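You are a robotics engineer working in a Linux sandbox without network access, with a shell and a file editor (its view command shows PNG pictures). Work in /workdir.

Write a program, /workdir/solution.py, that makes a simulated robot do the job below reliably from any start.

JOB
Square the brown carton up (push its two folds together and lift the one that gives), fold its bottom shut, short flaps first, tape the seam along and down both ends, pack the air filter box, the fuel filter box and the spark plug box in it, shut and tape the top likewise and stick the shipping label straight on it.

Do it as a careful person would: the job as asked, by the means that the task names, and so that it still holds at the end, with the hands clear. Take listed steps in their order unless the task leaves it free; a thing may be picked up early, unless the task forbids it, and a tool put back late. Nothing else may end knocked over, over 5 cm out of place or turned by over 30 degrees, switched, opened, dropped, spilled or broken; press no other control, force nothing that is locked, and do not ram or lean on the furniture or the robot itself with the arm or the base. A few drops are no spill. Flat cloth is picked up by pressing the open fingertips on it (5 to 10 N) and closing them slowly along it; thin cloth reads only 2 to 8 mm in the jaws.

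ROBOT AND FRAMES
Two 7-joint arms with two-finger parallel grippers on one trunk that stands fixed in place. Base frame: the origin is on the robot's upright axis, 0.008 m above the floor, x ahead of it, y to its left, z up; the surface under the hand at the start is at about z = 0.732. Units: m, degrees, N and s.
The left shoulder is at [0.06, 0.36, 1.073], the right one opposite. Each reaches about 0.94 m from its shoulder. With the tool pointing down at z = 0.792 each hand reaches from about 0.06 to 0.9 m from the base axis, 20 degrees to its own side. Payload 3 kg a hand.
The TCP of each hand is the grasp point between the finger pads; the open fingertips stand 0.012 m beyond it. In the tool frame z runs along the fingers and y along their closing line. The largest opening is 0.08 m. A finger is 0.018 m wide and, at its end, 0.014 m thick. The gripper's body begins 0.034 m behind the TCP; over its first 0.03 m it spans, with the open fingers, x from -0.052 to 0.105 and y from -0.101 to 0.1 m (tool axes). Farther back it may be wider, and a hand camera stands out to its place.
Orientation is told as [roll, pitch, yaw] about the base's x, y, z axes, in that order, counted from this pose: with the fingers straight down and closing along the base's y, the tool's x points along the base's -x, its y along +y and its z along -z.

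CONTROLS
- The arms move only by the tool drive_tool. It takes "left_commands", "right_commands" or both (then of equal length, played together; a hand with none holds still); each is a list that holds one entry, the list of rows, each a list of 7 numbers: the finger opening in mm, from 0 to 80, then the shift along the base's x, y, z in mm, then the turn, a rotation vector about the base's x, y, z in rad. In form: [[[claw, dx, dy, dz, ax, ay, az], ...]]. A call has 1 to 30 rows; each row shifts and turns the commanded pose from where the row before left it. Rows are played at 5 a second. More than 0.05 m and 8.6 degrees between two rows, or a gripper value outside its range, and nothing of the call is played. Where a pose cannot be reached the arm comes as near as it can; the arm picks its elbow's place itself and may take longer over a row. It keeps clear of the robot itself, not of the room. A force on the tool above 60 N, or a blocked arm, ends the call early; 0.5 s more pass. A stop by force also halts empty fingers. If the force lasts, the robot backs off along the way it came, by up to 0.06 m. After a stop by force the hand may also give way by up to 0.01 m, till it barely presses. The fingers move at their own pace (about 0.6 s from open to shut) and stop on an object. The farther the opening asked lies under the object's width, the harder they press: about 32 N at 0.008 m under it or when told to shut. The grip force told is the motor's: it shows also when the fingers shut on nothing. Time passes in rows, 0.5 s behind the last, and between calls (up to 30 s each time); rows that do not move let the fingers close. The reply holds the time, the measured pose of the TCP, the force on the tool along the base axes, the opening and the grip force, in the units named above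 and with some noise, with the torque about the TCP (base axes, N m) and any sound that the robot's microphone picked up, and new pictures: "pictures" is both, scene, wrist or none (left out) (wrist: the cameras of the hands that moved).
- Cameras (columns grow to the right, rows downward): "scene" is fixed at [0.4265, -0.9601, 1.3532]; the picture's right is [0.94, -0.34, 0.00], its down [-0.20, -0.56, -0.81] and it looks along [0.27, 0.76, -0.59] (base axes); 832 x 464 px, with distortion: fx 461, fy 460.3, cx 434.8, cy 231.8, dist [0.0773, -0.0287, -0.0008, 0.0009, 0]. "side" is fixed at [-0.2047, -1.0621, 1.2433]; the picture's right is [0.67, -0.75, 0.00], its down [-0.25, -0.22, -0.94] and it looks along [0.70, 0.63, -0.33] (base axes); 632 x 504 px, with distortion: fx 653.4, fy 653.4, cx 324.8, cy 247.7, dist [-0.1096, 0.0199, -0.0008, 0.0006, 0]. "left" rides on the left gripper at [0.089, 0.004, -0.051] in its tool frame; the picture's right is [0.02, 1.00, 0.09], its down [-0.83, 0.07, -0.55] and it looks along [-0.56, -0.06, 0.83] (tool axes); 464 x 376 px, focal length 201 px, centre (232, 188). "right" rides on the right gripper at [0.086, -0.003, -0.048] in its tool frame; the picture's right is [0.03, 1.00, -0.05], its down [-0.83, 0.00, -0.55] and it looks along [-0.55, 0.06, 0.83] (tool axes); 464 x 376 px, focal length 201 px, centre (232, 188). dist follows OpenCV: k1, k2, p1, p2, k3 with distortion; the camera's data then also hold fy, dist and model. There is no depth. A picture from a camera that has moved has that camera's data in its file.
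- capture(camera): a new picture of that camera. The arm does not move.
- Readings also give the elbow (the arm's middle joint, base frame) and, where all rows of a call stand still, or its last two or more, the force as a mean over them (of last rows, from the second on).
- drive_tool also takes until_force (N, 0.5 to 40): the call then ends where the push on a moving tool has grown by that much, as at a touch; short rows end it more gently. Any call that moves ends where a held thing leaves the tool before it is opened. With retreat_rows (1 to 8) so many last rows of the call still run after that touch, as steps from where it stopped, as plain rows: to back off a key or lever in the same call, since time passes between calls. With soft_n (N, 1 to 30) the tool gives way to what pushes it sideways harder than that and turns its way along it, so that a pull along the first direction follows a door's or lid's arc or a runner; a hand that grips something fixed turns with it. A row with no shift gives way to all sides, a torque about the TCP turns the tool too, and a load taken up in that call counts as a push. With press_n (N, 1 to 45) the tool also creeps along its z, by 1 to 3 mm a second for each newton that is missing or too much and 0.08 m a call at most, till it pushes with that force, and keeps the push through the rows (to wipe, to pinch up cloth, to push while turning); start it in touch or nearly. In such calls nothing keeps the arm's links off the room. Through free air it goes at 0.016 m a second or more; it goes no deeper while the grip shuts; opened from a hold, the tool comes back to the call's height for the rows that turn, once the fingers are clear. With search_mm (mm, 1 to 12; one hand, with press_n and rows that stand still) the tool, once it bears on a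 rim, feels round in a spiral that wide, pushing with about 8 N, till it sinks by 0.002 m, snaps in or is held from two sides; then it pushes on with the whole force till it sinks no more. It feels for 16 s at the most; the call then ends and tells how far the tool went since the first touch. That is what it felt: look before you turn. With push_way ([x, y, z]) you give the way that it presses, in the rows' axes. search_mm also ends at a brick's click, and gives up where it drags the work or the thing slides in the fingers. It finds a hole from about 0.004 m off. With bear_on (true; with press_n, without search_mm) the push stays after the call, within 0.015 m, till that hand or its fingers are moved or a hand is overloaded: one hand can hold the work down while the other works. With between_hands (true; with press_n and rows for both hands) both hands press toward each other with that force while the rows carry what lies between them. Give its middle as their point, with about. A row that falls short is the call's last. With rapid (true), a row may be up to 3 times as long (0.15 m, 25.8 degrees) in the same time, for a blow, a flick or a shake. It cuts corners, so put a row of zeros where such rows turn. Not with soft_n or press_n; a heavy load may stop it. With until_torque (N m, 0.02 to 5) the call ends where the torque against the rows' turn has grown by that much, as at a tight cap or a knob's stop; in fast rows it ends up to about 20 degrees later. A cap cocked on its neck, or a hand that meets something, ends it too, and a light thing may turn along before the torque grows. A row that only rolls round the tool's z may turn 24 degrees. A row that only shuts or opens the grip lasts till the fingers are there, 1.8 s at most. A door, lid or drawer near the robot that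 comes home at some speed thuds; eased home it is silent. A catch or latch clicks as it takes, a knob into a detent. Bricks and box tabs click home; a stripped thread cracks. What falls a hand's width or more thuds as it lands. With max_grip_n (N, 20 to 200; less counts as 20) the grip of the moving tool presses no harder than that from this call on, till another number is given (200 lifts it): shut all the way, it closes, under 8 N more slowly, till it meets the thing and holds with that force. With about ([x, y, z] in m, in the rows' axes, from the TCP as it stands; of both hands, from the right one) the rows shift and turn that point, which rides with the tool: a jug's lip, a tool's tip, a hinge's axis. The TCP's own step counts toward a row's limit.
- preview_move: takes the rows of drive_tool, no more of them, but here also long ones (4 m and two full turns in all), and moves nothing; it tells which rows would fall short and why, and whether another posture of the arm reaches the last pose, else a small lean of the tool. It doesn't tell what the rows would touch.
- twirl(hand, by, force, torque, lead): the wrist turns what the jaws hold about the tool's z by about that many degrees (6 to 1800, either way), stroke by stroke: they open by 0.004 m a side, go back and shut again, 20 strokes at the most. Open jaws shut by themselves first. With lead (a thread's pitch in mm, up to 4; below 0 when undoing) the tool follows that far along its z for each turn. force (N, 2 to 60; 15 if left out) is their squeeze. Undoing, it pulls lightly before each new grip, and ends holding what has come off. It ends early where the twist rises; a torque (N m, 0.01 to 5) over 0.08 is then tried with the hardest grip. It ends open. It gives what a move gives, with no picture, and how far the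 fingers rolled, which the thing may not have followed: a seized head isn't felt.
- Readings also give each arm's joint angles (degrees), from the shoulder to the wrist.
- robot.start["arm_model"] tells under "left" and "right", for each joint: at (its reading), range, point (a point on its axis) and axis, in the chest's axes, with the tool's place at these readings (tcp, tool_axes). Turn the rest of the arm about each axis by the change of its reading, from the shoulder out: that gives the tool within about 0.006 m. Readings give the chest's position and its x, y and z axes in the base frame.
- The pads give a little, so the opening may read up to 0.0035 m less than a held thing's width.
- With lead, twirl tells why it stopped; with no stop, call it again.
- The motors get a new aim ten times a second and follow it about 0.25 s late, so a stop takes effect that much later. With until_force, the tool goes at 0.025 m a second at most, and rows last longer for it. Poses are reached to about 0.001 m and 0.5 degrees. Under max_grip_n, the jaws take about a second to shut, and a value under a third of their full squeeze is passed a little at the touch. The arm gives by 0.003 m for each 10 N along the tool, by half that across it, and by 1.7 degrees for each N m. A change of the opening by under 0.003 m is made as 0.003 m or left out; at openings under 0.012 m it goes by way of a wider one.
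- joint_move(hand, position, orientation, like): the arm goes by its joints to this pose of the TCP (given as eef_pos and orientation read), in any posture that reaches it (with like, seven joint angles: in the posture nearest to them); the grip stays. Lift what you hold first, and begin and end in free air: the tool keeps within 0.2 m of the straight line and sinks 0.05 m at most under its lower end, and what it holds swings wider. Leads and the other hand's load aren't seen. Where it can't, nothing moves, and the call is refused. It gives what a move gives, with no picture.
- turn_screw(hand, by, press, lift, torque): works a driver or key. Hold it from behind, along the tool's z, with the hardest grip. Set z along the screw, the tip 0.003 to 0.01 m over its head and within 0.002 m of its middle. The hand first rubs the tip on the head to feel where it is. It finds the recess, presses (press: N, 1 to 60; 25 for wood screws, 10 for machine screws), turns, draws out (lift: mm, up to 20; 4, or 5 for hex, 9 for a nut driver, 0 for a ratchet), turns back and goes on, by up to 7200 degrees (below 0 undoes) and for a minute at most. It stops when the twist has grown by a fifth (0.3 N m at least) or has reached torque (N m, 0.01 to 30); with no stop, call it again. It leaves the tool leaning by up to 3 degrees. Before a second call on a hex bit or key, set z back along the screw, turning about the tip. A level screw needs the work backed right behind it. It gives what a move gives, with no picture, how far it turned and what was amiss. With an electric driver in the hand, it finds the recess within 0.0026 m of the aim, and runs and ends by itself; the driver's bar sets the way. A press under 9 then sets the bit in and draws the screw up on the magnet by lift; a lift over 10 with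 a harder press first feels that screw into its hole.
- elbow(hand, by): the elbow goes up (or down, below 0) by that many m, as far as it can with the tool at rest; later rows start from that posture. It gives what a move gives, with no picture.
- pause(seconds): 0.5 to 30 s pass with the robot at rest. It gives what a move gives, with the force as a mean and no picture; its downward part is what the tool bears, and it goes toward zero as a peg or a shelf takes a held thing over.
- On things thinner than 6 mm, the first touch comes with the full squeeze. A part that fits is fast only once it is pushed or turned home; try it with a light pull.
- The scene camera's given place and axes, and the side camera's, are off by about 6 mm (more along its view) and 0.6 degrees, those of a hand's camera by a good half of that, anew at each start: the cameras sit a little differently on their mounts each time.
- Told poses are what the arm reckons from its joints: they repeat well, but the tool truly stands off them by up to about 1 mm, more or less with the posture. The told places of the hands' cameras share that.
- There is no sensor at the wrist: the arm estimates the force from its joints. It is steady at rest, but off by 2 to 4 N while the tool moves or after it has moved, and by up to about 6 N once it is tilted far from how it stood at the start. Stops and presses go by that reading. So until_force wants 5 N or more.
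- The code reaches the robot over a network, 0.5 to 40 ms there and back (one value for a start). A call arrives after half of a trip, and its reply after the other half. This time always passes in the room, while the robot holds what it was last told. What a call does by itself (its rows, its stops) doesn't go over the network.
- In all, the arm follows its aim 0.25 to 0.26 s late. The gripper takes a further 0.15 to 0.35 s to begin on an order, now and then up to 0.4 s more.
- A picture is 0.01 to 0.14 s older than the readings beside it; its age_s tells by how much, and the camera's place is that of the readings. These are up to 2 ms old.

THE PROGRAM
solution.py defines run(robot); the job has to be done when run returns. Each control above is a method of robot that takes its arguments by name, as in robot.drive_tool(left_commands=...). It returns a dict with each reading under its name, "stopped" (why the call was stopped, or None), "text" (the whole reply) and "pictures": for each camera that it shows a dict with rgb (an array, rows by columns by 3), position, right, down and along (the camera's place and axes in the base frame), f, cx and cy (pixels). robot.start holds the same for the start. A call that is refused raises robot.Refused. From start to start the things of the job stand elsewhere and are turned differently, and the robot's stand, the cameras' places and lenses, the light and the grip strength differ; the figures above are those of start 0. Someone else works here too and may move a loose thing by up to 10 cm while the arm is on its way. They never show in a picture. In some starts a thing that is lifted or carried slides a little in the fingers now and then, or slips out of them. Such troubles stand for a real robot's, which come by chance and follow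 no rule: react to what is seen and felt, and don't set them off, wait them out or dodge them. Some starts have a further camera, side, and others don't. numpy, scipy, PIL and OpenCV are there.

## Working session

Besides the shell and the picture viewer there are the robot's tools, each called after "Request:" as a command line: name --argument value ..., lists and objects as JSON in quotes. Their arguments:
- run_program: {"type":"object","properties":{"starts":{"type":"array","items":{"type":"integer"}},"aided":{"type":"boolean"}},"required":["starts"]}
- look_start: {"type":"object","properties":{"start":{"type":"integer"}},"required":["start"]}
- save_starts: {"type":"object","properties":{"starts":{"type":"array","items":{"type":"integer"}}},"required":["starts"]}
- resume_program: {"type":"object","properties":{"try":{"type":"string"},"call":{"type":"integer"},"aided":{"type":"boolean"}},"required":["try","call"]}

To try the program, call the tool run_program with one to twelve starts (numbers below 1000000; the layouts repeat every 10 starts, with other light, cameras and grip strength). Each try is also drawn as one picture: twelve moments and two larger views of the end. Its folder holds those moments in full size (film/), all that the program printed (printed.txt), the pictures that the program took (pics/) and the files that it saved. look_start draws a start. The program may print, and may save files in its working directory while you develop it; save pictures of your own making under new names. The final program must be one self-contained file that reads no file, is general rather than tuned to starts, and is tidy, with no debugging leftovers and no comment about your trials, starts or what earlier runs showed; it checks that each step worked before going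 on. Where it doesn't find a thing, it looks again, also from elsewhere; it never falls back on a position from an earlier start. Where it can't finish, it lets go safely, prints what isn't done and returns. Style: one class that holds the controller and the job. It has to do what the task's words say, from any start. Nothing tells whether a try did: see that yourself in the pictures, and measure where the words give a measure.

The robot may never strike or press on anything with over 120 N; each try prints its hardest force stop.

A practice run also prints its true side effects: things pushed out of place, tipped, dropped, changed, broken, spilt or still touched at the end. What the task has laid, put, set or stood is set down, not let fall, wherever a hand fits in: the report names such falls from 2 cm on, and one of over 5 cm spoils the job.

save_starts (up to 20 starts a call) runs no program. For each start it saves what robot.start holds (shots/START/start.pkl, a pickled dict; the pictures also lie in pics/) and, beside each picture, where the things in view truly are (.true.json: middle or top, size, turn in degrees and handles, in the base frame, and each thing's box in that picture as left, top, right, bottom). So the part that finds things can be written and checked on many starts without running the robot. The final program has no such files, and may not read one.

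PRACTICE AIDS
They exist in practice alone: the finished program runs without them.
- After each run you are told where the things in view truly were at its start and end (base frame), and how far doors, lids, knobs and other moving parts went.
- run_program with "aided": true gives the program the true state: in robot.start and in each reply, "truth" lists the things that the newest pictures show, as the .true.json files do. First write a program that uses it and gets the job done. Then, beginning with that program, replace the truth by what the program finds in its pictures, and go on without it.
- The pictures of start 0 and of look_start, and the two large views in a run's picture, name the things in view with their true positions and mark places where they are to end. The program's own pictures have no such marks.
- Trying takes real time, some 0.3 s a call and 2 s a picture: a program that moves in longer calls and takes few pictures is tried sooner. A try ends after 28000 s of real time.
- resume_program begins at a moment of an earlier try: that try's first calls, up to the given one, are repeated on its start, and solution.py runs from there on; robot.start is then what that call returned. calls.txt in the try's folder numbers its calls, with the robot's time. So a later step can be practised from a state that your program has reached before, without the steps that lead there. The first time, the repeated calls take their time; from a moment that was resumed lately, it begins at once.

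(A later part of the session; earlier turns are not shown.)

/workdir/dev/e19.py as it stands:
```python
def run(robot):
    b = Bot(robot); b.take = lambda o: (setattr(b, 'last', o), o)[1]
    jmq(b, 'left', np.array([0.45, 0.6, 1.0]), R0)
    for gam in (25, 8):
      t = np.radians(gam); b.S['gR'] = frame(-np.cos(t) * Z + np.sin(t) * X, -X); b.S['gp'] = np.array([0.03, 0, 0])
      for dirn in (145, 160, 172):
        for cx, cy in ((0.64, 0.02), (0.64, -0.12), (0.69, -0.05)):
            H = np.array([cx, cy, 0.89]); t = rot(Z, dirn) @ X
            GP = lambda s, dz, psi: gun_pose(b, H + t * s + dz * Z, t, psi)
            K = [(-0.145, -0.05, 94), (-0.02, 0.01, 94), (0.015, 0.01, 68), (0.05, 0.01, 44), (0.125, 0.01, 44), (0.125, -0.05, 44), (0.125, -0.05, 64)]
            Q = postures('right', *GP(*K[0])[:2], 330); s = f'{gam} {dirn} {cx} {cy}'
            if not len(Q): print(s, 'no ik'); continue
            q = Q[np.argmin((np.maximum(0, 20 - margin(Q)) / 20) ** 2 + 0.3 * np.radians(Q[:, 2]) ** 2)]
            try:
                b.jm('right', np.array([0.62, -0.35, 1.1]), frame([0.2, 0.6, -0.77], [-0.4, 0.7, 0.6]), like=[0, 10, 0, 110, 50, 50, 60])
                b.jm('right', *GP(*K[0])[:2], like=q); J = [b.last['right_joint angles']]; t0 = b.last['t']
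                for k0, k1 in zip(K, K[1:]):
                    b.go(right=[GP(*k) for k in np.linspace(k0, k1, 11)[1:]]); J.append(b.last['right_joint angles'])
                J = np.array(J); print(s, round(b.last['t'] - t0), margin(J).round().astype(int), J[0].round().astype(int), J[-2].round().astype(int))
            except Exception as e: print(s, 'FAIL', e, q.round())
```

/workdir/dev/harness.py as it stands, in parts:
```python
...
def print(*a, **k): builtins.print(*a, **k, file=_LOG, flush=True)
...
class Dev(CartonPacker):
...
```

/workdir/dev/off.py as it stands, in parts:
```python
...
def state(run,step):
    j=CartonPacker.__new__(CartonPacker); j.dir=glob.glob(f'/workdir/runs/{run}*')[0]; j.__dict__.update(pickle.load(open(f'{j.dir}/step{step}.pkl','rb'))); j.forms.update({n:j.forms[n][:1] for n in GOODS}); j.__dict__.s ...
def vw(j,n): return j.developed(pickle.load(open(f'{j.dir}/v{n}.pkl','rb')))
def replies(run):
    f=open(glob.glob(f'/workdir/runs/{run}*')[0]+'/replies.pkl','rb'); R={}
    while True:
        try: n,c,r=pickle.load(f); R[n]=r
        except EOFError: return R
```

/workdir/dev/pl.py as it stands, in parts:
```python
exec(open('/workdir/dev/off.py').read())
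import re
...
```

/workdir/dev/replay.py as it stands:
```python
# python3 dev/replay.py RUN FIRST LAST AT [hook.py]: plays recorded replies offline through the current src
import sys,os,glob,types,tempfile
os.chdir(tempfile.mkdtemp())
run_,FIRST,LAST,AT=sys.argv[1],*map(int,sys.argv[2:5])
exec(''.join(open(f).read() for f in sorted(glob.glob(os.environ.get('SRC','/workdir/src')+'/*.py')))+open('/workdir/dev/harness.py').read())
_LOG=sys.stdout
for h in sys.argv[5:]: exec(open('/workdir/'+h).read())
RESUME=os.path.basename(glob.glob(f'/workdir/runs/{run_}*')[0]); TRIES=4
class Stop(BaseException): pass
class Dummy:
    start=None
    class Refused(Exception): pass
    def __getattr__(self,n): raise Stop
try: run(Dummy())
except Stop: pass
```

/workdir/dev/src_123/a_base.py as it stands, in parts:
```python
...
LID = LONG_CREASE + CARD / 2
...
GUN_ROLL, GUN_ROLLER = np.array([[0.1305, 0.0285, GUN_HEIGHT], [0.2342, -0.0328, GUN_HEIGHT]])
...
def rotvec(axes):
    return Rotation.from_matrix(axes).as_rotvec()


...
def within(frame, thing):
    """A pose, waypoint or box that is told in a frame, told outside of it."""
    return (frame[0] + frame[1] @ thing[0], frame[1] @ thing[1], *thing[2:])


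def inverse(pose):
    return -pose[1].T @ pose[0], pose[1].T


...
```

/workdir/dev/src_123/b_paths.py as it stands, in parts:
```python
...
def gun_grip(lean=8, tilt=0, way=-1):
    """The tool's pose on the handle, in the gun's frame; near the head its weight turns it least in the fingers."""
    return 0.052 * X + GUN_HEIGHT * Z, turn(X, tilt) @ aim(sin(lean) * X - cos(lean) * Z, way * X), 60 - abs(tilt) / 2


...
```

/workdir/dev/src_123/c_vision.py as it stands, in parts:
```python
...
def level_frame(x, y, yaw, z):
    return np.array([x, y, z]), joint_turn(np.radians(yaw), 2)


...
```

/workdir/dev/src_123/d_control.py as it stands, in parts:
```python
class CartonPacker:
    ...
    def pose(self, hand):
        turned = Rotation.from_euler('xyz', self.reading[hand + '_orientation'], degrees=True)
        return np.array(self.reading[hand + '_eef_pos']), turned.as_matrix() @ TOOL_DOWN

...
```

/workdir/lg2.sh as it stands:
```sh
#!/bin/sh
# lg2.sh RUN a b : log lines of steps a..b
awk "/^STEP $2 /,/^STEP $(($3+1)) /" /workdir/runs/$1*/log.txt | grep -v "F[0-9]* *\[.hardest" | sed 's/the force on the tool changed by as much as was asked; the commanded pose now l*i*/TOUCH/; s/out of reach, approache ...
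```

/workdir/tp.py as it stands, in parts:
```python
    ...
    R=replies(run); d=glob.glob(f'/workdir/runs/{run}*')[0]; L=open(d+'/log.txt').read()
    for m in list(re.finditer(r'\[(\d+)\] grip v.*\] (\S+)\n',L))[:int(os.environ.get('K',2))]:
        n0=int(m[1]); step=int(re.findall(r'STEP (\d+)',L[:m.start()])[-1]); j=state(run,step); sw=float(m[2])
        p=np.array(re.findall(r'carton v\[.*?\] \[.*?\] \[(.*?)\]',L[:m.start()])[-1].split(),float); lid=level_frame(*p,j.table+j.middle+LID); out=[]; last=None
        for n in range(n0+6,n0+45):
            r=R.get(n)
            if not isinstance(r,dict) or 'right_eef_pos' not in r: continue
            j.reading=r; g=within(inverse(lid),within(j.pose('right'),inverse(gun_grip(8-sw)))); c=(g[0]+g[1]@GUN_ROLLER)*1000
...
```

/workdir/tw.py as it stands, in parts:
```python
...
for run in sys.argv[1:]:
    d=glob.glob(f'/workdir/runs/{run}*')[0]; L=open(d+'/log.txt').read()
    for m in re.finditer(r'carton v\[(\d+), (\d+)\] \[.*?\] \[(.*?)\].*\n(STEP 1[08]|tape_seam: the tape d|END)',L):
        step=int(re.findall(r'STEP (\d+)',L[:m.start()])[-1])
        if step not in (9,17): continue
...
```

```bash
cd /workdir && cat > dev/h2.py <<'EOF'
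_m=Dev.travel
def travel(self,hand,*a,**k):
    n0=self.n; d0=(self.pose(hand)[0]-self.aimed[hand][0])*1000
    r=_m(self,hand,*a,**k)
    d=(self.pose(hand)[0]-self.aimed[hand][0])*1000; t=np.degrees(rotvec(self.pose(hand)[1]@self.aimed[hand][1].T))
    print('TR',n0,self.n,hand,list(self.held.values())[0][0][:5] if hand in self.held else '-',f'{np.linalg.norm(d):.1f} {np.linalg.norm(t):.2f}',d0.round(1),d.round(1))
    return r
Dev.travel=travel
EOF
nproc; for s in 0 1 2 3 4 5 6 7 8 9; do (python3 dev/replay.py 123_start12$s 1 23 9999 dev/h2.py > /tmp/tr$s.txt 2>&1 &) ; done; sleep 100; while pgrep -f dev/replay.py >/dev/null; do sleep 3; done; for s in 0 1 2 3 4 5 6 7 8 9; do echo "== $s $(grep -c ^TR /tmp/tr$s.txt) $(tail -1 /tmp/tr$s.txt | cut -c1-60)"; grep ^TR /tmp/tr$s.txt | awk '$6>1.7 || $7>0.8' | head -9; done
```

```text
2
== 0 175 END (call 683, t 1473, cpu 43)
TR 52 55 left air f 0.5 0.31 [-0.2  0.3 -0.3] [0.2 0.4 0.3]
TR 473 476 left air f 1.1 0.25 [-0.1  0.1  0.2] [ 0.4  0.5 -0.8]
TR 477 478 left air f 0.5 0.11 [ 0.4  0.5 -0.8] [-0.1  0.4  0.3]
TR 508 509 right fuel  1.8 0.19 [-0.1  0.1 -1.4] [-0.3  0.7 -1.7]
== 1 183 RuntimeError: the tape does not lie as it should
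TR 51 55 left air f 0.8 0.14 [-0.   0.1 -0.1] [ 0.2 -0.7  0.2]
TR 301 305 right gun 2.2 0.32 [ 0.8 -0.2 -1.1] [ 1.7 -0.  -1.4]
TR 412 416 left air f 0.7 0.10 [-0.3  0.3 -0.5] [ 0.6  0.4 -0.2]
TR 417 418 left air f 0.4 0.11 [ 0.6  0.4 -0.2] [0.3 0.2 0.1]
TR 511 515 right gun 2.7 0.53 [-0.   0.6 -0.2] [1.1 1.  2.3]
TR 555 559 right gun 3.4 0.20 [ 4.1  1.8 10.4] [2.5 1.  2.1]
TR 628 633 right gun 2.3 0.33 [-2.1  0.5  0.8] [-2.1  0.5  0.8]
TR 701 705 right gun 2.0 0.43 [-2.1  0.   1.6] [-1.6 -0.2  1.3]
TR 727 731 right gun 2.2 0.29 [-0.3 -0.1 -0.6] [ 1.1 -0.5  1.9]
== 2 152 END (call 605, t 1316, cpu 26)
TR 51 52 left air f 1.1 0.21 [ 0.5 -0.   0.2] [ 0.4  0.9 -0.4]
TR 73 76 left fuel  2.1 0.14 [-0.4  0.1 -1.1] [1.1 0.5 1.7]
TR 407 409 left air f 1.9 0.21 [-0.4  0.9  0. ] [-0.3  0.7  1.7]
TR 410 411 left air f 1.4 0.21 [-0.3  0.7  1.7] [0.7 0.7 1. ]
TR 529 533 right gun 2.8 0.45 [-0.2  0.3  1.9] [-0.8  0.4  2.6]
== 3 152 END (call 595, t 1314, cpu 32)
TR 71 73 left air f 0.8 0.09 [-0.1  0.2 -0.1] [ 0.5 -0.6 -0.2]
TR 298 301 right gun 2.2 0.21 [ 1.  -0.5  0.3] [ 1.5 -0.8  1.4]
TR 415 419 left air f 1.7 0.34 [0.4 0.4 0.7] [-0.2 -0.1  1.7]
TR 420 421 left air f 1.7 0.23 [-0.2 -0.1  1.7] [-0.7  0.1  1.5]
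TR 497 500 right gun 2.0 0.39 [-0.2  0.  -0.6] [ 0.9 -1.6  0.8]
TR 535 538 right gun 3.1 0.44 [-1.1 -1.4  1.6] [-2.2 -1.2  1.9]
== 4 144 END (call 568, t 1252, cpu 24)
TR 51 52 left air f 1.0 0.09 [ 0.3  0.5 -0.1] [ 0.6 -0.5  0.6]
TR 379 383 left air f 1.0 0.18 [-0.3 -0.2  0.8] [ 0.4 -0.9  0.4]
TR 384 385 left air f 0.7 0.16 [ 0.4 -0.9  0.4] [ 0.2  0.  -0.6]
== 5 182 END (call 763, t 1575, cpu 37)
TR 118 120 left air f 0.6 0.06 [-0.   0.  -0.1] [-0.2  0.4 -0.4]
TR 348 352 right gun 6.3 1.67 [-5.3 -1.4  1.4] [-5.9 -1.7  1.6]
TR 466 469 left air f 1.1 0.37 [ 0.3 -0.1 -0.7] [0.7 0.6 0.6]
TR 470 471 left air f 0.9 0.36 [0.7 0.6 0.6] [0.3 0.6 0.7]
TR 581 586 right gun 4.1 1.72 [-0.1  0.4 -3. ] [ 0.   0.5 -4. ]
TR 632 637 right gun 2.9 1.72 [-0.4  0.8 -2.6] [-0.2  0.4 -2.9]
TR 652 655 right gun 2.3 0.36 [0.6 0.2 1.5] [1.6 1.  1.2]
== 6 164 END (call 663, t 1458, cpu 34)
TR 292 296 right gun 2.3 0.38 [-1.1 -0.8 -1.4] [-1.3 -0.  -1.9]
TR 379 380 left spark 1.9 0.27 [0.2 0.9 0.6] [0.3 0.7 1.7]
TR 393 394 right - 2.0 0.14 [ 0.2 -1.2 -0.2] [ 0.5 -1.9 -0.2]
TR 410 414 left air f 0.2 0.15 [-0.8  0.4 -0. ] [ 0.2  0.  -0. ]
TR 415 416 left air f 0.4 0.24 [ 0.2  0.  -0. ] [-0.1  0.3 -0.2]
TR 533 537 right gun 2.6 0.39 [ 0.6 -1.4  1. ] [ 0.5 -2.   1.5]
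TR 602 606 right gun 2.5 0.15 [ 0.9 -1.   1.9] [ 0.1 -0.8  2.3]
== 7 165 END (call 674, t 1407, cpu 59)
TR 53 56 left air f 0.6 0.11 [-0.   0.4 -0.5] [-0.5 -0.2 -0.4]
TR 469 473 left air f 1.2 0.39 [-0.6  0.5 -0.1] [-0.4 -1.1  0.4]
TR 474 475 left air f 1.0 0.27 [-0.4 -1.1  0.4] [-0.  -0.7 -0.6]
TR 593 597 right gun 2.6 0.34 [0.9 0.3 0.8] [0.1 1.7 1.9]
TR 603 604 right - 2.1 0.18 [0.1 1.6 1.6] [-0.4  2.   0.3]
== 8 160 END (call 652, t 1393, cpu 36)
TR 56 58 left air f 0.5 0.29 [-0.6  0.6 -0.8] [ 0.2  0.2 -0.4]
TR 337 338 left - 1.9 0.52 [ 0.2 -0.2  0. ] [-0.9 -1.6  0.5]
TR 441 444 left air f 0.2 0.21 [-0.4  0.3  0.4] [0.  0.1 0.2]
TR 445 446 left air f 0.4 0.09 [0.  0.1 0.2] [ 0.4 -0.1  0.1]
TR 574 578 right gun 2.3 0.20 [1.2 0.5 1.5] [1.3 1.  1.6]
== 9 150 END (call 607, t 1330, cpu 32)
TR 74 77 left air f 1.1 0.14 [ 0.1  0.2 -0.4] [0.  1.  0.2]
TR 400 401 left - 1.9 0.31 [0.1 0.5 0. ] [ 0.6 -1.8  0.4]
TR 417 421 left air f 0.8 0.31 [ 0.   0.1 -0. ] [ 0.7 -0.4  0.2]
TR 422 423 left air f 1.1 0.21 [ 0.7 -0.4  0.2] [ 0.8 -0.3 -0.7]
TR 547 550 right gun 3.3 0.47 [ 1.4 -0.8  1.5] [1.  0.5 3.1]
```

```bash
cd /workdir && W=220 ./lg2.sh 123_start125 9 9 | grep -v " gun v" | head -20; W=220 ./lg2.sh 123_start125 17 17 | grep -v " gun v" | head -40; python3 - <<'EOF'
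exec(open('/workdir/dev/off.py').read())
R=replies('123_start125')
for n in [*range(322,340,2),*range(560,582,1),*range(625,632),*range(676,690,2)]:
    r=R.get(n)
    if isinstance(r,dict) and 'right_eef_pos' in r: print(n,np.round(r['right_eef_pos'],3),np.round(r['right_joint angles']))
EOF
```

```text
STEP 9 taping the bottom (call 293, t 616, cpu 30)
 [312] carton v[310, 312] [0.9] [ 0.671 -0.016 -10.555] [87.6 53. 88.5 52.8 90. ] true th 87.4 at [ 1.5 0.7 125.8] yaw -0.3 tilt 0.0 flaps [53, 90, 53, 92]
 [314] grip v[314] [0.99, 0.99, 0.99, 0.99, 0.99, 0.99, 0.99, 0.99, 0.99, 0.99, 0.99, 0.99, 0.64, 0.98, 0.5, 0.63] [ 0.2 0. -0.1] 0.3
 [319] confirm 0.90 2
 [336] drive_tool F21 ['right hand OOR: row 9 (row 9: joint 6 at its end (1 is at the shoulder); short by 0.004 m and 1.0 degrees)']
 [337] drive_tool F21 ['right hand OOR: row 2 (row 2: joint 6 at its end (1 is at the shoulder); short by 0.006 m and 1.0 degrees)']
 [346] drive_tool F18 ['heard: snap']
 [360] carton v[358, 360] [0.91] [ 0.673 -0.016 -10.311] [87.6 88.4 90. 89. 89.8] true th 87.4 at [ 0.4 0.4 125.8] yaw -0.2 tilt 0.1 flaps [90, 90, 90, 92]
STEP 10 turning the carton over (call 360, t 743, cpu 33)
STEP 17 taping the top (call 536, t 1133, cpu 42)
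 [555] carton v[553, 555] [0.87] [ 0.676 -0.01 -17.001] [92.5 53. 90.1 53.4 90. ] true th 87.5 at [ 1.2 0.8 51.7] yaw 0.0 tilt 0.0 flaps [53, 90, 53, 89]
 [557] grip v[557] [0.9, 0.9, 0.89, 0.9, 0.9, 0.9, 0.88, 0.9, 0.9, 0.9, 0.9, 0.9, 0.44, 0.6, 0.44, 0.57] [0. 0. 0.] 0.4
 [562] confirm 0.90 2
 [579] drive_tool F21 ['right hand OOR: row 1 (row 1: joint 2, 6 at its end (1 is at the shoulder); short by 0.006 m and 1.0 degree']
tape_seam: the right hand fell short of its aim
 [584] drive_tool F5 ['heard: snap']
 [608] carton v[606, 608] [0.95] [ 0.676 -0.009 -16.901] [92.4 89. 90. 88. 90. ] true th 87.5 at [ 1.5 0.5 51.7] yaw -0.3 tilt 0.0 flaps [90, 90, 90, 90]
 [610] grip v[610] [0.95, 0.95, 0.95, 0.95, 0.95, 0.95, 0.95, 0.95, 0.94, 0.94, 0.94, 0.94, 0.56, 0.56, 0.57, 0.55] [ 1.3 0. -0. ] 0.4
 [614] confirm 0.91 2
 [630] drive_tool F21 ['right hand OOR: row 1 (row 1: joint 2, 6 at its end (1 is at the shoulder); short by 0.006 m and 1.0 degree']
tape_seam: the right hand fell short of its aim
 [635] drive_tool F5 ['heard: snap']
 [659] carton v[657, 659] [0.97] [ 0.677 -0.009 -16.839] [92.4 89.5 90. 89.2 90. ] true th 87.5 at [ 1.4 0.7 51.7] yaw -0.1 tilt 0.0 flaps [90, 90, 90, 90]
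 [661] grip v[661] [0.48, 0.49, 0.48, 0.04, 0.08, 0.49, 0.5, 0.01, 0.43, 0.48, 0.48, 0.0, 0.21, 0.32, 0.29, 0.0] [1.6 0. 0.2] -10.6
 [665] confirm 0.96 1
 [688] drive_tool F18 ['heard: snap']
 [702] carton v[700, 702] [0.96] [ 0.679 -0.009 -16.555] [92.4 89.2 90. 88.9 90. ] true th 87.5 at [ 0.6 0.5 51.7] yaw -0.3 tilt 0.0 flaps [90, 90, 90, 90]
STEP 18 making way to the label (call 702, t 1442, cpu 52)
322 [ 0.814 -0.044  1.058] [-25.  62.  62.  78.  46.  38.  66.]
324 [ 0.804 -0.042  1.125] [-26.  56.  64.  79.  46.  40.  76.]
326 [ 0.804 -0.042  1.114] [-26.  57.  64.  80.  46.  40.  75.]
328 [ 0.804 -0.041  1.112] [-26.  57.  63.  80.  46.  40.  75.]
330 [ 0.74  -0.03   1.107] [-35.  51.  70.  96.  55.  34.  73.]
332 [0.505 0.014 1.067] [-48.  97. 101. 143.  42. -28.  -2.]
334 [0.505 0.014 1.067] [-48.  97. 101. 143.  42. -27.  -2.]
336 [0.425 0.027 1.056] [-48.  80.  87. 157.  -6. -33.  52.]
338 [0.428 0.027 1.05 ] [-48.  82.  87. 156.  -5. -32.  47.]
560 [ 0.851 -0.064  1.103] [-22.  60.  61.  71.  44.  37.  77.]
563 [ 0.832 -0.058  0.987] [-25.  70.  63.  77.  47.  31.  59.]
564 [ 0.814 -0.052  0.987] [-27.  68.  65.  83.  49.  28.  56.]
565 [ 0.815 -0.053  0.987] [-27.  68.  65.  83.  49.  28.  56.]
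566 [ 0.815 -0.054  0.987] [-27.  68.  65.  83.  49.  28.  56.]
567 [ 0.814 -0.053  1.03 ] [-28.  64.  65.  83.  50.  29.  61.]
568 [ 0.804 -0.049  1.054] [-29.  62.  67.  86.  49.  29.  66.]
569 [ 0.804 -0.048  1.046] [-29.  62.  66.  86.  49.  29.  65.]
570 [ 0.804 -0.048  1.043] [-29.  63.  66.  86.  49.  29.  65.]
571 [ 0.804 -0.048  1.039] [-29.  63.  66.  86.  49.  29.  65.]
572 [ 0.804 -0.048  1.038] [-29.  63.  66.  86.  50.  29.  65.]
573 [ 0.741 -0.03   1.033] [-35.  61.  73.  99.  58.  22.  62.]
574 [ 0.742 -0.03   1.033] [-35.  61.  73.  99.  58.  22.  62.]
575 [0.516 0.038 0.995] [-43.  99.  86. 142.   7. -33.  23.]
576 [0.515 0.039 0.995] [-43.  99.  86. 142.   7. -33.  23.]
577 [0.515 0.039 0.995] [-43.  99.  86. 142.   7. -33.  23.]
578 [0.515 0.039 0.995] [-43.  99.  86. 142.   6. -33.  23.]
579 [0.515 0.039 0.995] [-43.  99.  86. 142.   6. -33.  23.]
580 [0.499 0.002 1.015] [-50.  92.  85. 150.   2. -32.  35.]
581 [0.5   0.002 1.015] [-50.  92.  85. 150.   2. -32.  35.]
625 [ 0.742 -0.029  1.032] [-35.  60.  72.  99.  59.  23.  61.]
626 [0.516 0.039 0.994] [-42.  98.  85. 142.   5. -33.  25.]
627 [0.516 0.039 0.994] [-43.  98.  85. 142.   5. -33.  25.]
628 [0.516 0.039 0.994] [-43.  98.  85. 142.   5. -33.  25.]
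629 [0.516 0.039 0.994] [-43.  98.  85. 142.   5. -33.  25.]
630 [0.516 0.039 0.994] [-43.  98.  85. 142.   5. -33.  25.]
631 [0.5   0.003 1.015] [-50.  92.  85. 149.   3. -32.  34.]
676 [ 0.744 -0.029  1.032] [-31.  53.  66.  99.  46.  23.  78.]
678 [0.515 0.04  0.994] [ -1.  10.  39. 134. 150.  42. -41.]
680 [0.515 0.04  0.994] [ -1.  10.  39. 134. 150.  42. -41.]
682 [0.436 0.065 0.98 ] [  3.   5.  42. 142. 162.  44. -45.]
684 [0.446 0.063 0.974] [  3.   7.  41. 141. 160.  44. -46.]
686 [0.445 0.063 0.974] [  3.   7.  41. 141. 160.  44. -47.]
688 [0.468 0.055 0.96 ] [  1.  12.  40. 138. 154.  43. -37.]
```

```bash
cd /workdir && cat src/f_planning.py; grep -n "def taping_work" -A22 src/*.py | head -70; grep -n "_work()" src/*.py | cut -c1-170
```

```text
    # ------------------------------------------------------------ planning

    def burden(self, frame, paths, room, footing):
        """How hard some work is at a place, and the spheres that it sweeps there."""
        swept, strain = [placed_spheres(frame, room)], 0
        for hand, path in placed(frame, paths).items():
            joints, strains = easiest(hand, path, 40)
            strain = max(strain, min(strains.max(), 10 + np.isinf(strains).sum()))
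            swept.append(arm_spheres(hand, joints[np.isfinite(strains)]).reshape(-1, 4))
        swept = np.vstack(swept)
        tight = max(0.03 - clearance(swept, self.obstacles('carton', *GOODS)), 0)
        overhang = max(0.005 - self.inset(corners(within(frame, footing))).min(), 0)
        return strain + (tight / 0.02) ** 2 + (overhang / 0.025) ** 2, swept

    def best_place_for(self, work, places, reluctance):
        """The place that suits some work best: the best of the given ones, and then of those next to it."""
        def cost(place):
            return self.burden(level_frame(*place, self.table), *work)[0] + reluctance(place)

        best = min(places, key=cost)
        for steps in ((0.015, 0.025, 5), (0.007, 0.012, 2.5)):
            best = min((np.add(best, np.multiply(steps, way)) for way in itertools.product((0, -1, 1), repeat=3)), key=cost)
        return level_frame(*best, self.table)

    def scraping(self, goal):
        """How much nearer than it should the flat carton comes to the things that stay, as it slides to a place."""
        now, fixed = self.frames['carton'], self.obstacles('carton', *GOODS)
        room = min(clearance(sliding_room(now, now), fixed), 0.015)
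        return (max(room - clearance(sliding_room(now, goal), fixed), 0) / 0.006) ** 2

    def next_push(self, goal):
        """The longest clear push along one of the flat carton's sides toward a place: its way, and where it ends."""
        now = self.frames['carton']
        shift = (within(goal, FLAT_CARTON)[0] - within(now, FLAT_CARTON)[0]) @ now[1]
        pushes = [(leg, shifted(goal, now[1] @ (leg - shift))) for axis in (X, Y) for leg in np.outer((1, 0.7, 0.4), shift * axis)]
        leg, end = min(pushes, key=lambda push: 0.1 * self.scraping(push[1]) - np.linalg.norm(push[0]))
        return unit(leg), end

    def choose_places(self):
        """Where the carton is squared up and where it is closed: within reach of both arms and clear of all that stays."""
        squaring, closing = squaring_work(), closing_work()
        now = self.frames['carton']

        def sliding(place):
            far = np.linalg.norm((np.array(place) - place_of(now)) / (0.5, 0.5, 60))
            return far + 0.3 * (far > 0.001) + self.scraping(level_frame(*place, self.table))

        self.work_place = self.best_place_for(closing, itertools.product((0.62, 0.65, 0.68), np.arange(-0.25, 0.16, 0.05), (-20, -10)),
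                                              lambda place: (place[1] + 0.08) ** 2 * 8 + ((place[2] + 14) / 25) ** 2)
        places = itertools.product((0.64, 0.68, 0.72), np.arange(-0.2, 0.21, 0.05), (-105, -93, -81, -69))
        self.squaring_place = self.best_place_for(squaring, [place_of(now), *places], sliding)
        self.swept = np.vstack([self.burden(self.work_place, *closing)[1], self.burden(self.squaring_place, *squaring)[1],
                                sliding_room(now, self.squaring_place)])
        self.swept = self.swept[self.swept[:, 2] - self.swept[:, 3] < self.table + 0.09]

    def grips(self, name):
        """The ways to take a thing, as (hand, waypoint in its frame, reluctance); those without reluctance suit its use."""
        if name == 'gun':
            height, slope, roll = GUN_STANCES[self.stances[name]]
            return [('right', within(gun_lying(height, slope), shifted(gun_grip(lean, tilt, way), -0.033 * bool(roll or lean == 30) * X)),
                     abs(lean - 8) / 100 + abs(tilt) / 40)
                    for lean, way in ((8, -1), (-12, -1), (30, -1), (25, 1)) for tilt in (0, -15, 15, -24, 24, -32, 32)]
        size = 2 * self.model(name, self.forms[name])[1][0][2]
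        return [(hand, box_grip(size, way, lean, along), reluctance) for hand in HANDS for way in (1, -1)
                for lean, along, reluctance in ((PACKING_LEAN, 0, 0), (PACKING_LEAN, min(PACKING_OFFSET, size[0] / 5), 1), (0, 0, 0.13), (45, 0, 0.09))]

    def handiness(self, name, frame):
        """The cost of the easiest grip on a thing that lies at a place."""
        return self.grip_costs(self.grips(name), frame, self.obstacles(name)).min()

    def grip_costs(self, grips, frame, obstacles):
        """How hard each grip is for a thing that lies at a place."""
        costs = np.array([reluctance for *_, reluctance in grips], float)
        for hand, opening in {(hand, grip[2]) for hand, grip, _ in grips}:
            rows = np.flatnonzero([(grip[0], grip[1][2]) == (hand, opening) for grip in grips])
            joints, strain = easiest(hand, [shifted(within(frame, grips[i][1]), rise * Z) for rise in (0, 0.05) for i in rows], 60)
            costs[rows] += strain.reshape(2, -1).max(0)
            reached = np.flatnonzero(np.isfinite(costs[rows]))
            spheres = arm_spheres(hand, joints[reached], opening)
            descent = spheres + np.outer(np.linspace(0, 0.1, 4), [0, 0, 1, 0])[:, None, None]
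            room = np.minimum(distances(descent, obstacles).min((0, 2)), (spheres[:, :-4, 2] - spheres[:, :-4, 3]).min(1) - self.table)
            costs[rows[reached]] += (np.maximum(0.01 - room, 0) / 0.01) ** 2 + IMPOSSIBLE * (room < -0.009)
        return costs

    def release(self, name, hand, grip, frame):
        """How hard it is to set a thing down at a place, and the tool's pose there. What stands on an edge or end is tipped over."""
        body = np.vstack([corners(box) for box in self.model(name, self.forms[name])[2]]) - grip[0]
        tipping = {1: (-38,), 3: (38,)} if name == 'gun' else dict.fromkeys((1, 2), (-44, 44))
        tilts = tipping.get(self.stances[name], (0, -15, 15, -24, 24))
        grips = [(hand, shifted(settled(grip, tilt), -(grip[0][2] + (body @ turn(X, tilt)[2]).min()) * Z), abs(tilt) / 20) for tilt in tilts]
        costs = self.grip_costs(grips, frame, self.obstacles(name))
        return costs.min(), grips[costs.argmin()][1]

    def free_places(self, near, radius):
        """Places on the table that are free so far around, the nearest first."""
        places = GRID[::6, ::6].reshape(-1, 3) + self.table * Z
        places = places[(self.inset(places) > radius) & (places[:, 0] < 0.9)]
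        return (place for place in places[np.argsort(np.linalg.norm(places - near, axis=1))]
                if clearance(np.r_[place, radius], self.obstacles()) > 0)

    def awkwardness(self, name, frame):
        """How badly a place suits a thing that has to stay out of the way and be taken later."""
        boxes = [within(frame, box) for box in self.model(name, self.forms[name])[2]]
        inside = self.inset(np.vstack([corners(box) for box in boxes])).min()
        cost = (max(0.02 - min(clearance(self.swept, boxes), inside + 0.01), 0) / 0.012) ** 2
        if cost > 4:
            return cost
        later = [within(self.work_place, box) for box in standing_carton(LID, 90, (-55, 0, -55, 0))]
        proper = [grip for grip in self.grips(name) if not grip[2]]
        return cost + min(self.grip_costs(proper, frame, self.obstacles(name, 'carton') + later).min(), 4)

    def handy_place(self, name, presses):
        """A place near by where a thing can be gripped, and the best of presses(way) to slide it there."""
        now, own, others = self.frames[name], filled(self.model(name, self.forms[name])[2][0]), self.obstacles(name)

        def cost(slide):
            goal, usable = slide
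            way = np.vstack([placed_spheres(blend(now, goal, share), own) for share in (0.4, 0.7, 1)])
            room = min(clearance(way, others), self.inset(way[:, :3]).min())
            return (min(max(self.handiness(name, blend(now, goal, share)) for share in (0.8, 1)), 30 * np.linalg.norm(goal[0][:2]))
                    + 3 * apart(now, goal) + (max(0.02 - room, 0) / 0.012) ** 2
                    + sum(self.grip_costs(usable, frame, others) for frame in (now, goal)).min())

        slides = []
        for way in (turn(Z, yaw) @ X for yaw in range(0, 360, 15)):
            choices = presses(way)
            costs = self.grip_costs(choices, now, others)
            usable = [choices[i] for i in np.argsort(costs)[:16] if costs[i] < IMPOSSIBLE]
            slides += [(within(now, (far * way, np.eye(3))), usable) for far in (0.04, 0.07, 0.1, 0.14, 0.2) if usable]
        return min(slides, key=cost, default=(now, []))

    def place_clear_of(self, name):
        """A place near by for the standing carton that leaves a hand the most room at a thing."""
        now, body = self.frames['carton'], filled(block((LENGTH, WIDTH, 0.05)))
        own = np.vstack([filled(box) for box in self.boxes[name]])
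        pinch = pinching_paths(self.middle, (-50, -50), 0, 0), body, block((LENGTH, WIDTH, 0))

        def cost(shift):
            outside = self.obstacles('carton', *[other for other in GOODS if self.in_carton(self.frames[other][0])])
            room = min(clearance(placed_spheres(shifted(now, share * shift), body), outside) for share in (0.3, 0.6, 1))
            return (self.burden(shifted(now, shift), *pinch)[0] + (max(0.01 - room, 0) / 0.01) ** 2
                    - 20 * separation(placed_spheres(shifted(now, shift), body), own))

        return shifted(now, min((far * turn(Z, yaw) @ X for far in (0.06, 0.1, 0.14) for yaw in range(0, 360, 15)), key=cost))

    def parking_place(self, name):
        """A good place for a thing that it can be carried to from where it lies."""
        grips, others, now = self.grips(name), self.obstacles(name), self.frames[name]
        here = self.grip_costs(grips, now, others)
        usable = np.argsort(here)[:8]
        own = np.vstack([filled(box) for box in self.model(name, self.forms[name])[2]])
        best = np.inf, now
        for place in self.free_places(now[0], 0.0 if name == 'gun' else 0.04):
            far = 2 * np.linalg.norm(place - now[0])
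            if far + here.min() > best[0]:
                break
            for yaw in np.arange(-90, 91, 30):
                frame = place, turn(Z, yaw) @ now[1]
                cost = far + abs(yaw) / 600 + (max(0.03 - clearance(placed_spheres(frame, own), others), 0) / 0.012) ** 2
                cost += self.awkwardness(name, frame) if cost < min(best[0], 4) else np.inf
                if cost + here.min() < min(best[0], IMPOSSIBLE):
                    there = self.grip_costs([(grips[i][0], settled(grips[i][1]), 0) for i in usable], frame, others)
                    best = min(best, (cost + np.maximum(here[usable], there).min(), frame), key=lambda choice: choice[0])
        return best[1]
src/c_vision.py:68:def squaring_work():
src/c_vision.py:81:def closing_work():
src/c_vision.py:102:def flipping_work():
src/c_vision.py:106:def labelling_work():
src/f_planning.py:42:        squaring, closing = squaring_work(), closing_work()
src/g_handling.py:131:        now, work = self.frames['gun'], flipping_work()
src/h_job.py:29:        work = squaring_work()
src/h_job.py:395:                goal = self.best_place_for(labelling_work(), [now + y * Y for y in np.arange(-0.2, 0.21, 0.04)],
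```

```bash
cd /workdir && sed -n 60,125p src/c_vision.py; cat > dev/tj.py <<'EOF'
exec(open('/workdir/dev/off.py').read())
import os,re
for run in sys.argv[1:]:
    R=replies(run); d=glob.glob(f'/workdir/runs/{run}*')[0]; L=open(d+'/log.txt').read()
    for m in list(re.finditer(r'\[(\d+)\] grip v.*\] (\S+)\n',L))[:int(os.environ.get('K',2))]:
        n0=int(m[1]); step=int(re.findall(r'STEP (\d+)',L[:m.start()])[-1]); j=state(run,step); sw=float(m[2])
        p=np.array(re.findall(r'carton v\[.*?\] \[.*?\] \[(.*?)\]',L[:m.start()])[-1].split(),float); lid=level_frame(*p,j.table+j.middle+LID); out={}
        for n in range(n0+6,n0+45):
            r=R.get(n)
            if not isinstance(r,dict) or 'right_eef_pos' not in r: continue
            j.reading=r; g=within(inverse(lid),within(j.pose('right'),inverse(gun_grip(8-sw)))); c=(g[0]+g[1]@GUN_ROLLER)*1000; s=np.degrees(np.arctan2(-g[1][2,0],g[1][0,0]))
            if c[2]>60 and out and c[0]<0 or abs(c[1])>80: break
            k=0 if abs(c[0]-17)<6 else 1 if abs(c[0]+50)<10 else 2 if c[0]<-128 and s<42 else 3 if c[0]<-100 and s<42 else None
            if k is not None: out[k]=np.round(r['right_joint angles']).astype(int)
        print(run[-3:],step,p.round(2),f'{sw:.0f}',*[' '.join(map(str,out[k]))+' |' for k in sorted(out)])
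EOF
python3 dev/tj.py 123_start12{0,1,2,3,4,5,6,7,8,9}
```

```text
PEELING_ROOM = block((0.17, 0.07, 0.1), -LABEL[0] / 2 - 0.085)
BOARD_FACE = within((0 * X, turn(Y, 30)), block((0.004, 0.42, 0.32)))
FLAT_CARTON = block((LENGTH + WIDTH, 2 * ON_FLAPS, 0.012), WIDTH / 2)


# ---------------------------------------------------------------- the room that work takes
# Each is told by its outermost poses, the spheres round what is moved, and the box that the table has to bear.

def squaring_work():
    folds = {'left': [at_fold(-1, 15, x, 0.0035) for x in (-0.145, -0.1)],
             'right': [at_fold(1, 15, 0.28, 0.007)] + [at_lifted_fold(angle, 0, 0) for angle in (50, 90, 135)]}
    clamp = clamping_paths(X, ON_END, [(ON_SIDE * Z, 20, 0.03), (ON_SIDE * Z, 20, -0.01), (0.17 * Z, 0, 0)])
    spare_reach = placed((0.03 * Y, np.eye(3)), folds)
    return joined(folds, spare_reach, clamp), filled(block((0.49, 2 * ON_FLAPS, 0.03), 0.02)), block((LENGTH + WIDTH, 0.17, 0), WIDTH / 2)


def sliding_room(start, end):
    flat = filled(FLAT_CARTON, 0.006)
    return np.vstack([placed_spheres(blend(start, end, share), flat) for share in (0.2, 0.5, 1)])


def closing_work():
    paths = [clamping_paths(-Y, ON_SIDE, [(ON_FLAPS * Z, 45, 0.03), (0.185 * Z, 0, 0), (ON_END * Z, -45, 0.03),
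                                          (ON_END * Z - 0.035 * X, 60, 0.03), (0.087 * Z, -30, 0.03)])]
    crosswise = 0 * X, turn(Z, -QUARTER_TURN)
    paths.append(placed(crosswise, clamping_paths(X, ON_END, [(0.17 * Z, -50, 0), (ON_FLAPS * Z, -70, 0.03)])))
    pinch = pinching_paths(ON_FLAPS, (0, 0), 0, 0)
    paths += [pinch, placed(crosswise, pinch)]
    stowing = shifted(packing_poses('spark plug box', 'left', 0.01)[-1], 0.012 * X)
    paths.append({'left': [within(stowing, box_grip(GOODS['spark plug box'], 1, along=PACKING_OFFSET))]})
    room = [within((0 * X, turn(Z, -yaw)), block((2 * ON_END, 2 * ON_SIDE, 0.02), base=0.03)) for yaw in np.linspace(0, QUARTER_TURN, 4)]
    for middle in (ON_FLAPS, LID):
        guns = [gun_at(middle, *stage) for stage in ((0.153, 0.08, 96), (0.145, -0.05, 96), (0.02, 0.009, 96), (-0.05, 0.006, 40),
                                                     (-0.131, 0, 40), (-0.122, -0.045, 40), (-0.15, -0.045, 58))]
        room += [within(guns[1], box) for box in GUN_BODY[1:3]]
        paths += [long_flap_paths(middle, [(-0.012, 0.09, 20), pulling_out(85), (0.09, 0.018, 45), pushing_in(100)]),
                  short_flap_paths(middle, [(0, 0.085, 0.008), (0, 0.05, 0.008), (90, 0.03, 0), (160, 0.03, 0)]),
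                  {'right': [within(gun, gun_grip()) for gun in guns] + [within(guns[4], gun_grip(19))],
                   'left': [on_lid(middle, -0.08, 0, 0), on_lid(middle, 0.04, 0.05, 0, 26)]}]
    return joined(*paths), np.vstack([filled(box) for box in room]), block((LENGTH, WIDTH, 0))


def flipping_work():
    return {'right': flipping_path()}, filled(block((0.34, 0.17, 0.06), 0.1)), block((0.42, 0.17, 0), 0.06)


def labelling_work():
    paths = placed(LABEL_PLACE, {hand: [*laying_path(SIDE[hand]), pressing(0.04 * X, 0, 0, 0)] for hand in HANDS})
    clamp = clamping_paths(-Y, ON_SIDE, [(0.08 * Z, 0, gap) for gap in (0.03, -0.008)])
    return joined(paths, clamp), filled(block((LENGTH, WIDTH, 0.05))), block((LENGTH, WIDTH, 0))


# ---------------------------------------------------------------- pictures
# A view is a picture with its camera's pose, its tones (warmth, greenness, lightness) and the mask of
# what the robot doesn't hide. Maps lie on the table's plane.

CELL = 0.004
GRID = np.stack(np.meshgrid(np.arange(0.3, 1.3, CELL), np.arange(-1.2, 0.7, CELL), [0.0], indexing='ij'), -1)[:, :, 0]
CORNERS = np.array(list(itertools.product((-1.0, 1.0), repeat=3)))
EDGES = [(a, b) for a, b in itertools.combinations(CORNERS, 2) if (a != b).sum() == 1]


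def camera_pose(picture):
    return np.array(picture['position']), aim(picture['along'], np.array(picture['right']))


120 9 [ 0.63 -0.16 -3.7 ] -0 -30 26 36 104 74 72 63 | -35 -17 38 155 102 86 -13 | -28 -32 34 170 107 92 -10 | -31 -22 37 168 106 89 -19 |
120 17 [ 0.63 -0.16 -4.  ] -0 -29 34 35 104 73 69 57 | -36 0 40 153 100 79 -27 | -35 -12 42 168 106 87 -27 | -37 1 42 163 103 80 -36 |
121 9 [ 0.65 -0.12 -6.87] -0 -20 26 29 101 80 69 64 | -20 -13 32 151 110 76 -13 | -14 -27 33 166 118 79 -10 | -16 -18 34 163 117 78 -18 |
121 17 [  0.65  -0.12 -10.58] 0 -23 32 33 103 81 62 57 | -24 -2 40 152 117 71 -23 | -20 -14 44 164 128 76 -24 | -23 -4 42 158 122 73 -26 |
122 9 [ 0.68 -0.03 -9.45] 0 -32 47 64 94 60 40 71 | -58 46 95 135 114 22 -40 | -64 42 102 145 130 27 -50 | -58 40 94 144 128 32 -54 |
122 17 [  0.67  -0.02 -14.16] 0 -34 55 67 99 62 31 62 | -48 54 83 132 128 24 -63 | -48 49 84 143 141 33 -72 | -44 50 77 141 137 35 -74 |
123 9 [  0.67  -0.09 -10.63] -0 -33 36 52 98 70 52 68 | -50 -21 68 147 124 78 -8 | -32 -35 60 160 134 80 -3 | -40 -26 68 158 133 80 -12 |
123 17 [  0.67  -0.08 -14.84] 0 -34 40 53 103 76 46 57 | -54 14 79 145 125 53 -35 | -71 16 102 154 136 53 -43 | -47 17 76 152 133 57 -46 |
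124 9 [ 0.66 -0.01 -5.04] 0 -16 35 40 92 76 56 68 | -23 -5 50 142 120 64 -14 | -17 -21 52 155 131 70 -11 | -21 -10 54 153 129 68 -21 |
124 17 [  0.66  -0.01 -11.77] 0 -16 39 41 97 84 48 56 | -20 12 52 139 130 55 -33 | -17 3 56 149 142 60 -35 | -18 15 55 146 138 58 -46 |
125 9 [  0.67  -0.02 -10.56] 0 -35 51 70 96 55 34 73 | -48 97 101 143 42 -27 -2 | -48 80 87 157 -6 -33 52 | -48 89 84 156 0 -32 34 |
125 17 [  0.68  -0.01 -17.  ] 0 -35 61 73 99 58 22 62 | -50 92 85 150 2 -32 35 |
126 9 [ 0.66 -0.08 -9.22] 0 -18 28 33 99 83 61 64 | -18 -10 38 147 119 68 -14 | -12 -23 41 160 129 71 -11 | -15 -13 42 158 128 71 -22 |
126 17 [  0.66  -0.08 -11.94] 0 -19 33 33 101 85 58 56 | -19 2 42 147 123 66 -26 | -13 -8 45 159 135 69 -27 | -15 3 43 156 131 68 -38 |
127 9 [ 0.66 -0.   -6.57] 0 -9 32 32 93 82 57 66 | -10 -2 40 141 122 60 -17 | -6 -14 44 153 133 64 -16 | -8 -5 44 151 132 63 -26 |
127 17 [ 0.66 -0.   -9.57] 0 -7 37 29 94 87 55 57 | -7 11 37 139 127 59 -31 | -3 4 41 149 138 62 -34 | -3 13 39 146 136 62 -41 |
128 9 [  0.64  -0.13 -14.51] 0 -19 20 27 108 88 64 61 | -14 -16 32 154 122 68 -15 | -5 -28 35 166 133 68 -12 | -9 -19 36 164 132 70 -20 |
128 17 [  0.65  -0.13 -17.  ] 0 -22 27 30 110 90 60 52 | -18 -1 38 152 127 67 -28 | -11 -10 41 163 139 70 -29 | -14 1 40 160 135 70 -37 |
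129 9 [ 0.65 -0.05 -6.78] 0 -25 34 46 98 75 55 66 | -37 -13 59 147 120 72 -12 | -24 -28 55 160 131 77 -8 | -31 -18 61 158 130 76 -18 |
129 17 [  0.67  -0.05 -11.95] 0 -27 42 50 99 76 47 57 | -44 18 70 142 122 53 -36 | -58 10 91 153 134 58 -39 | -39 21 69 149 131 56 -50 |
```

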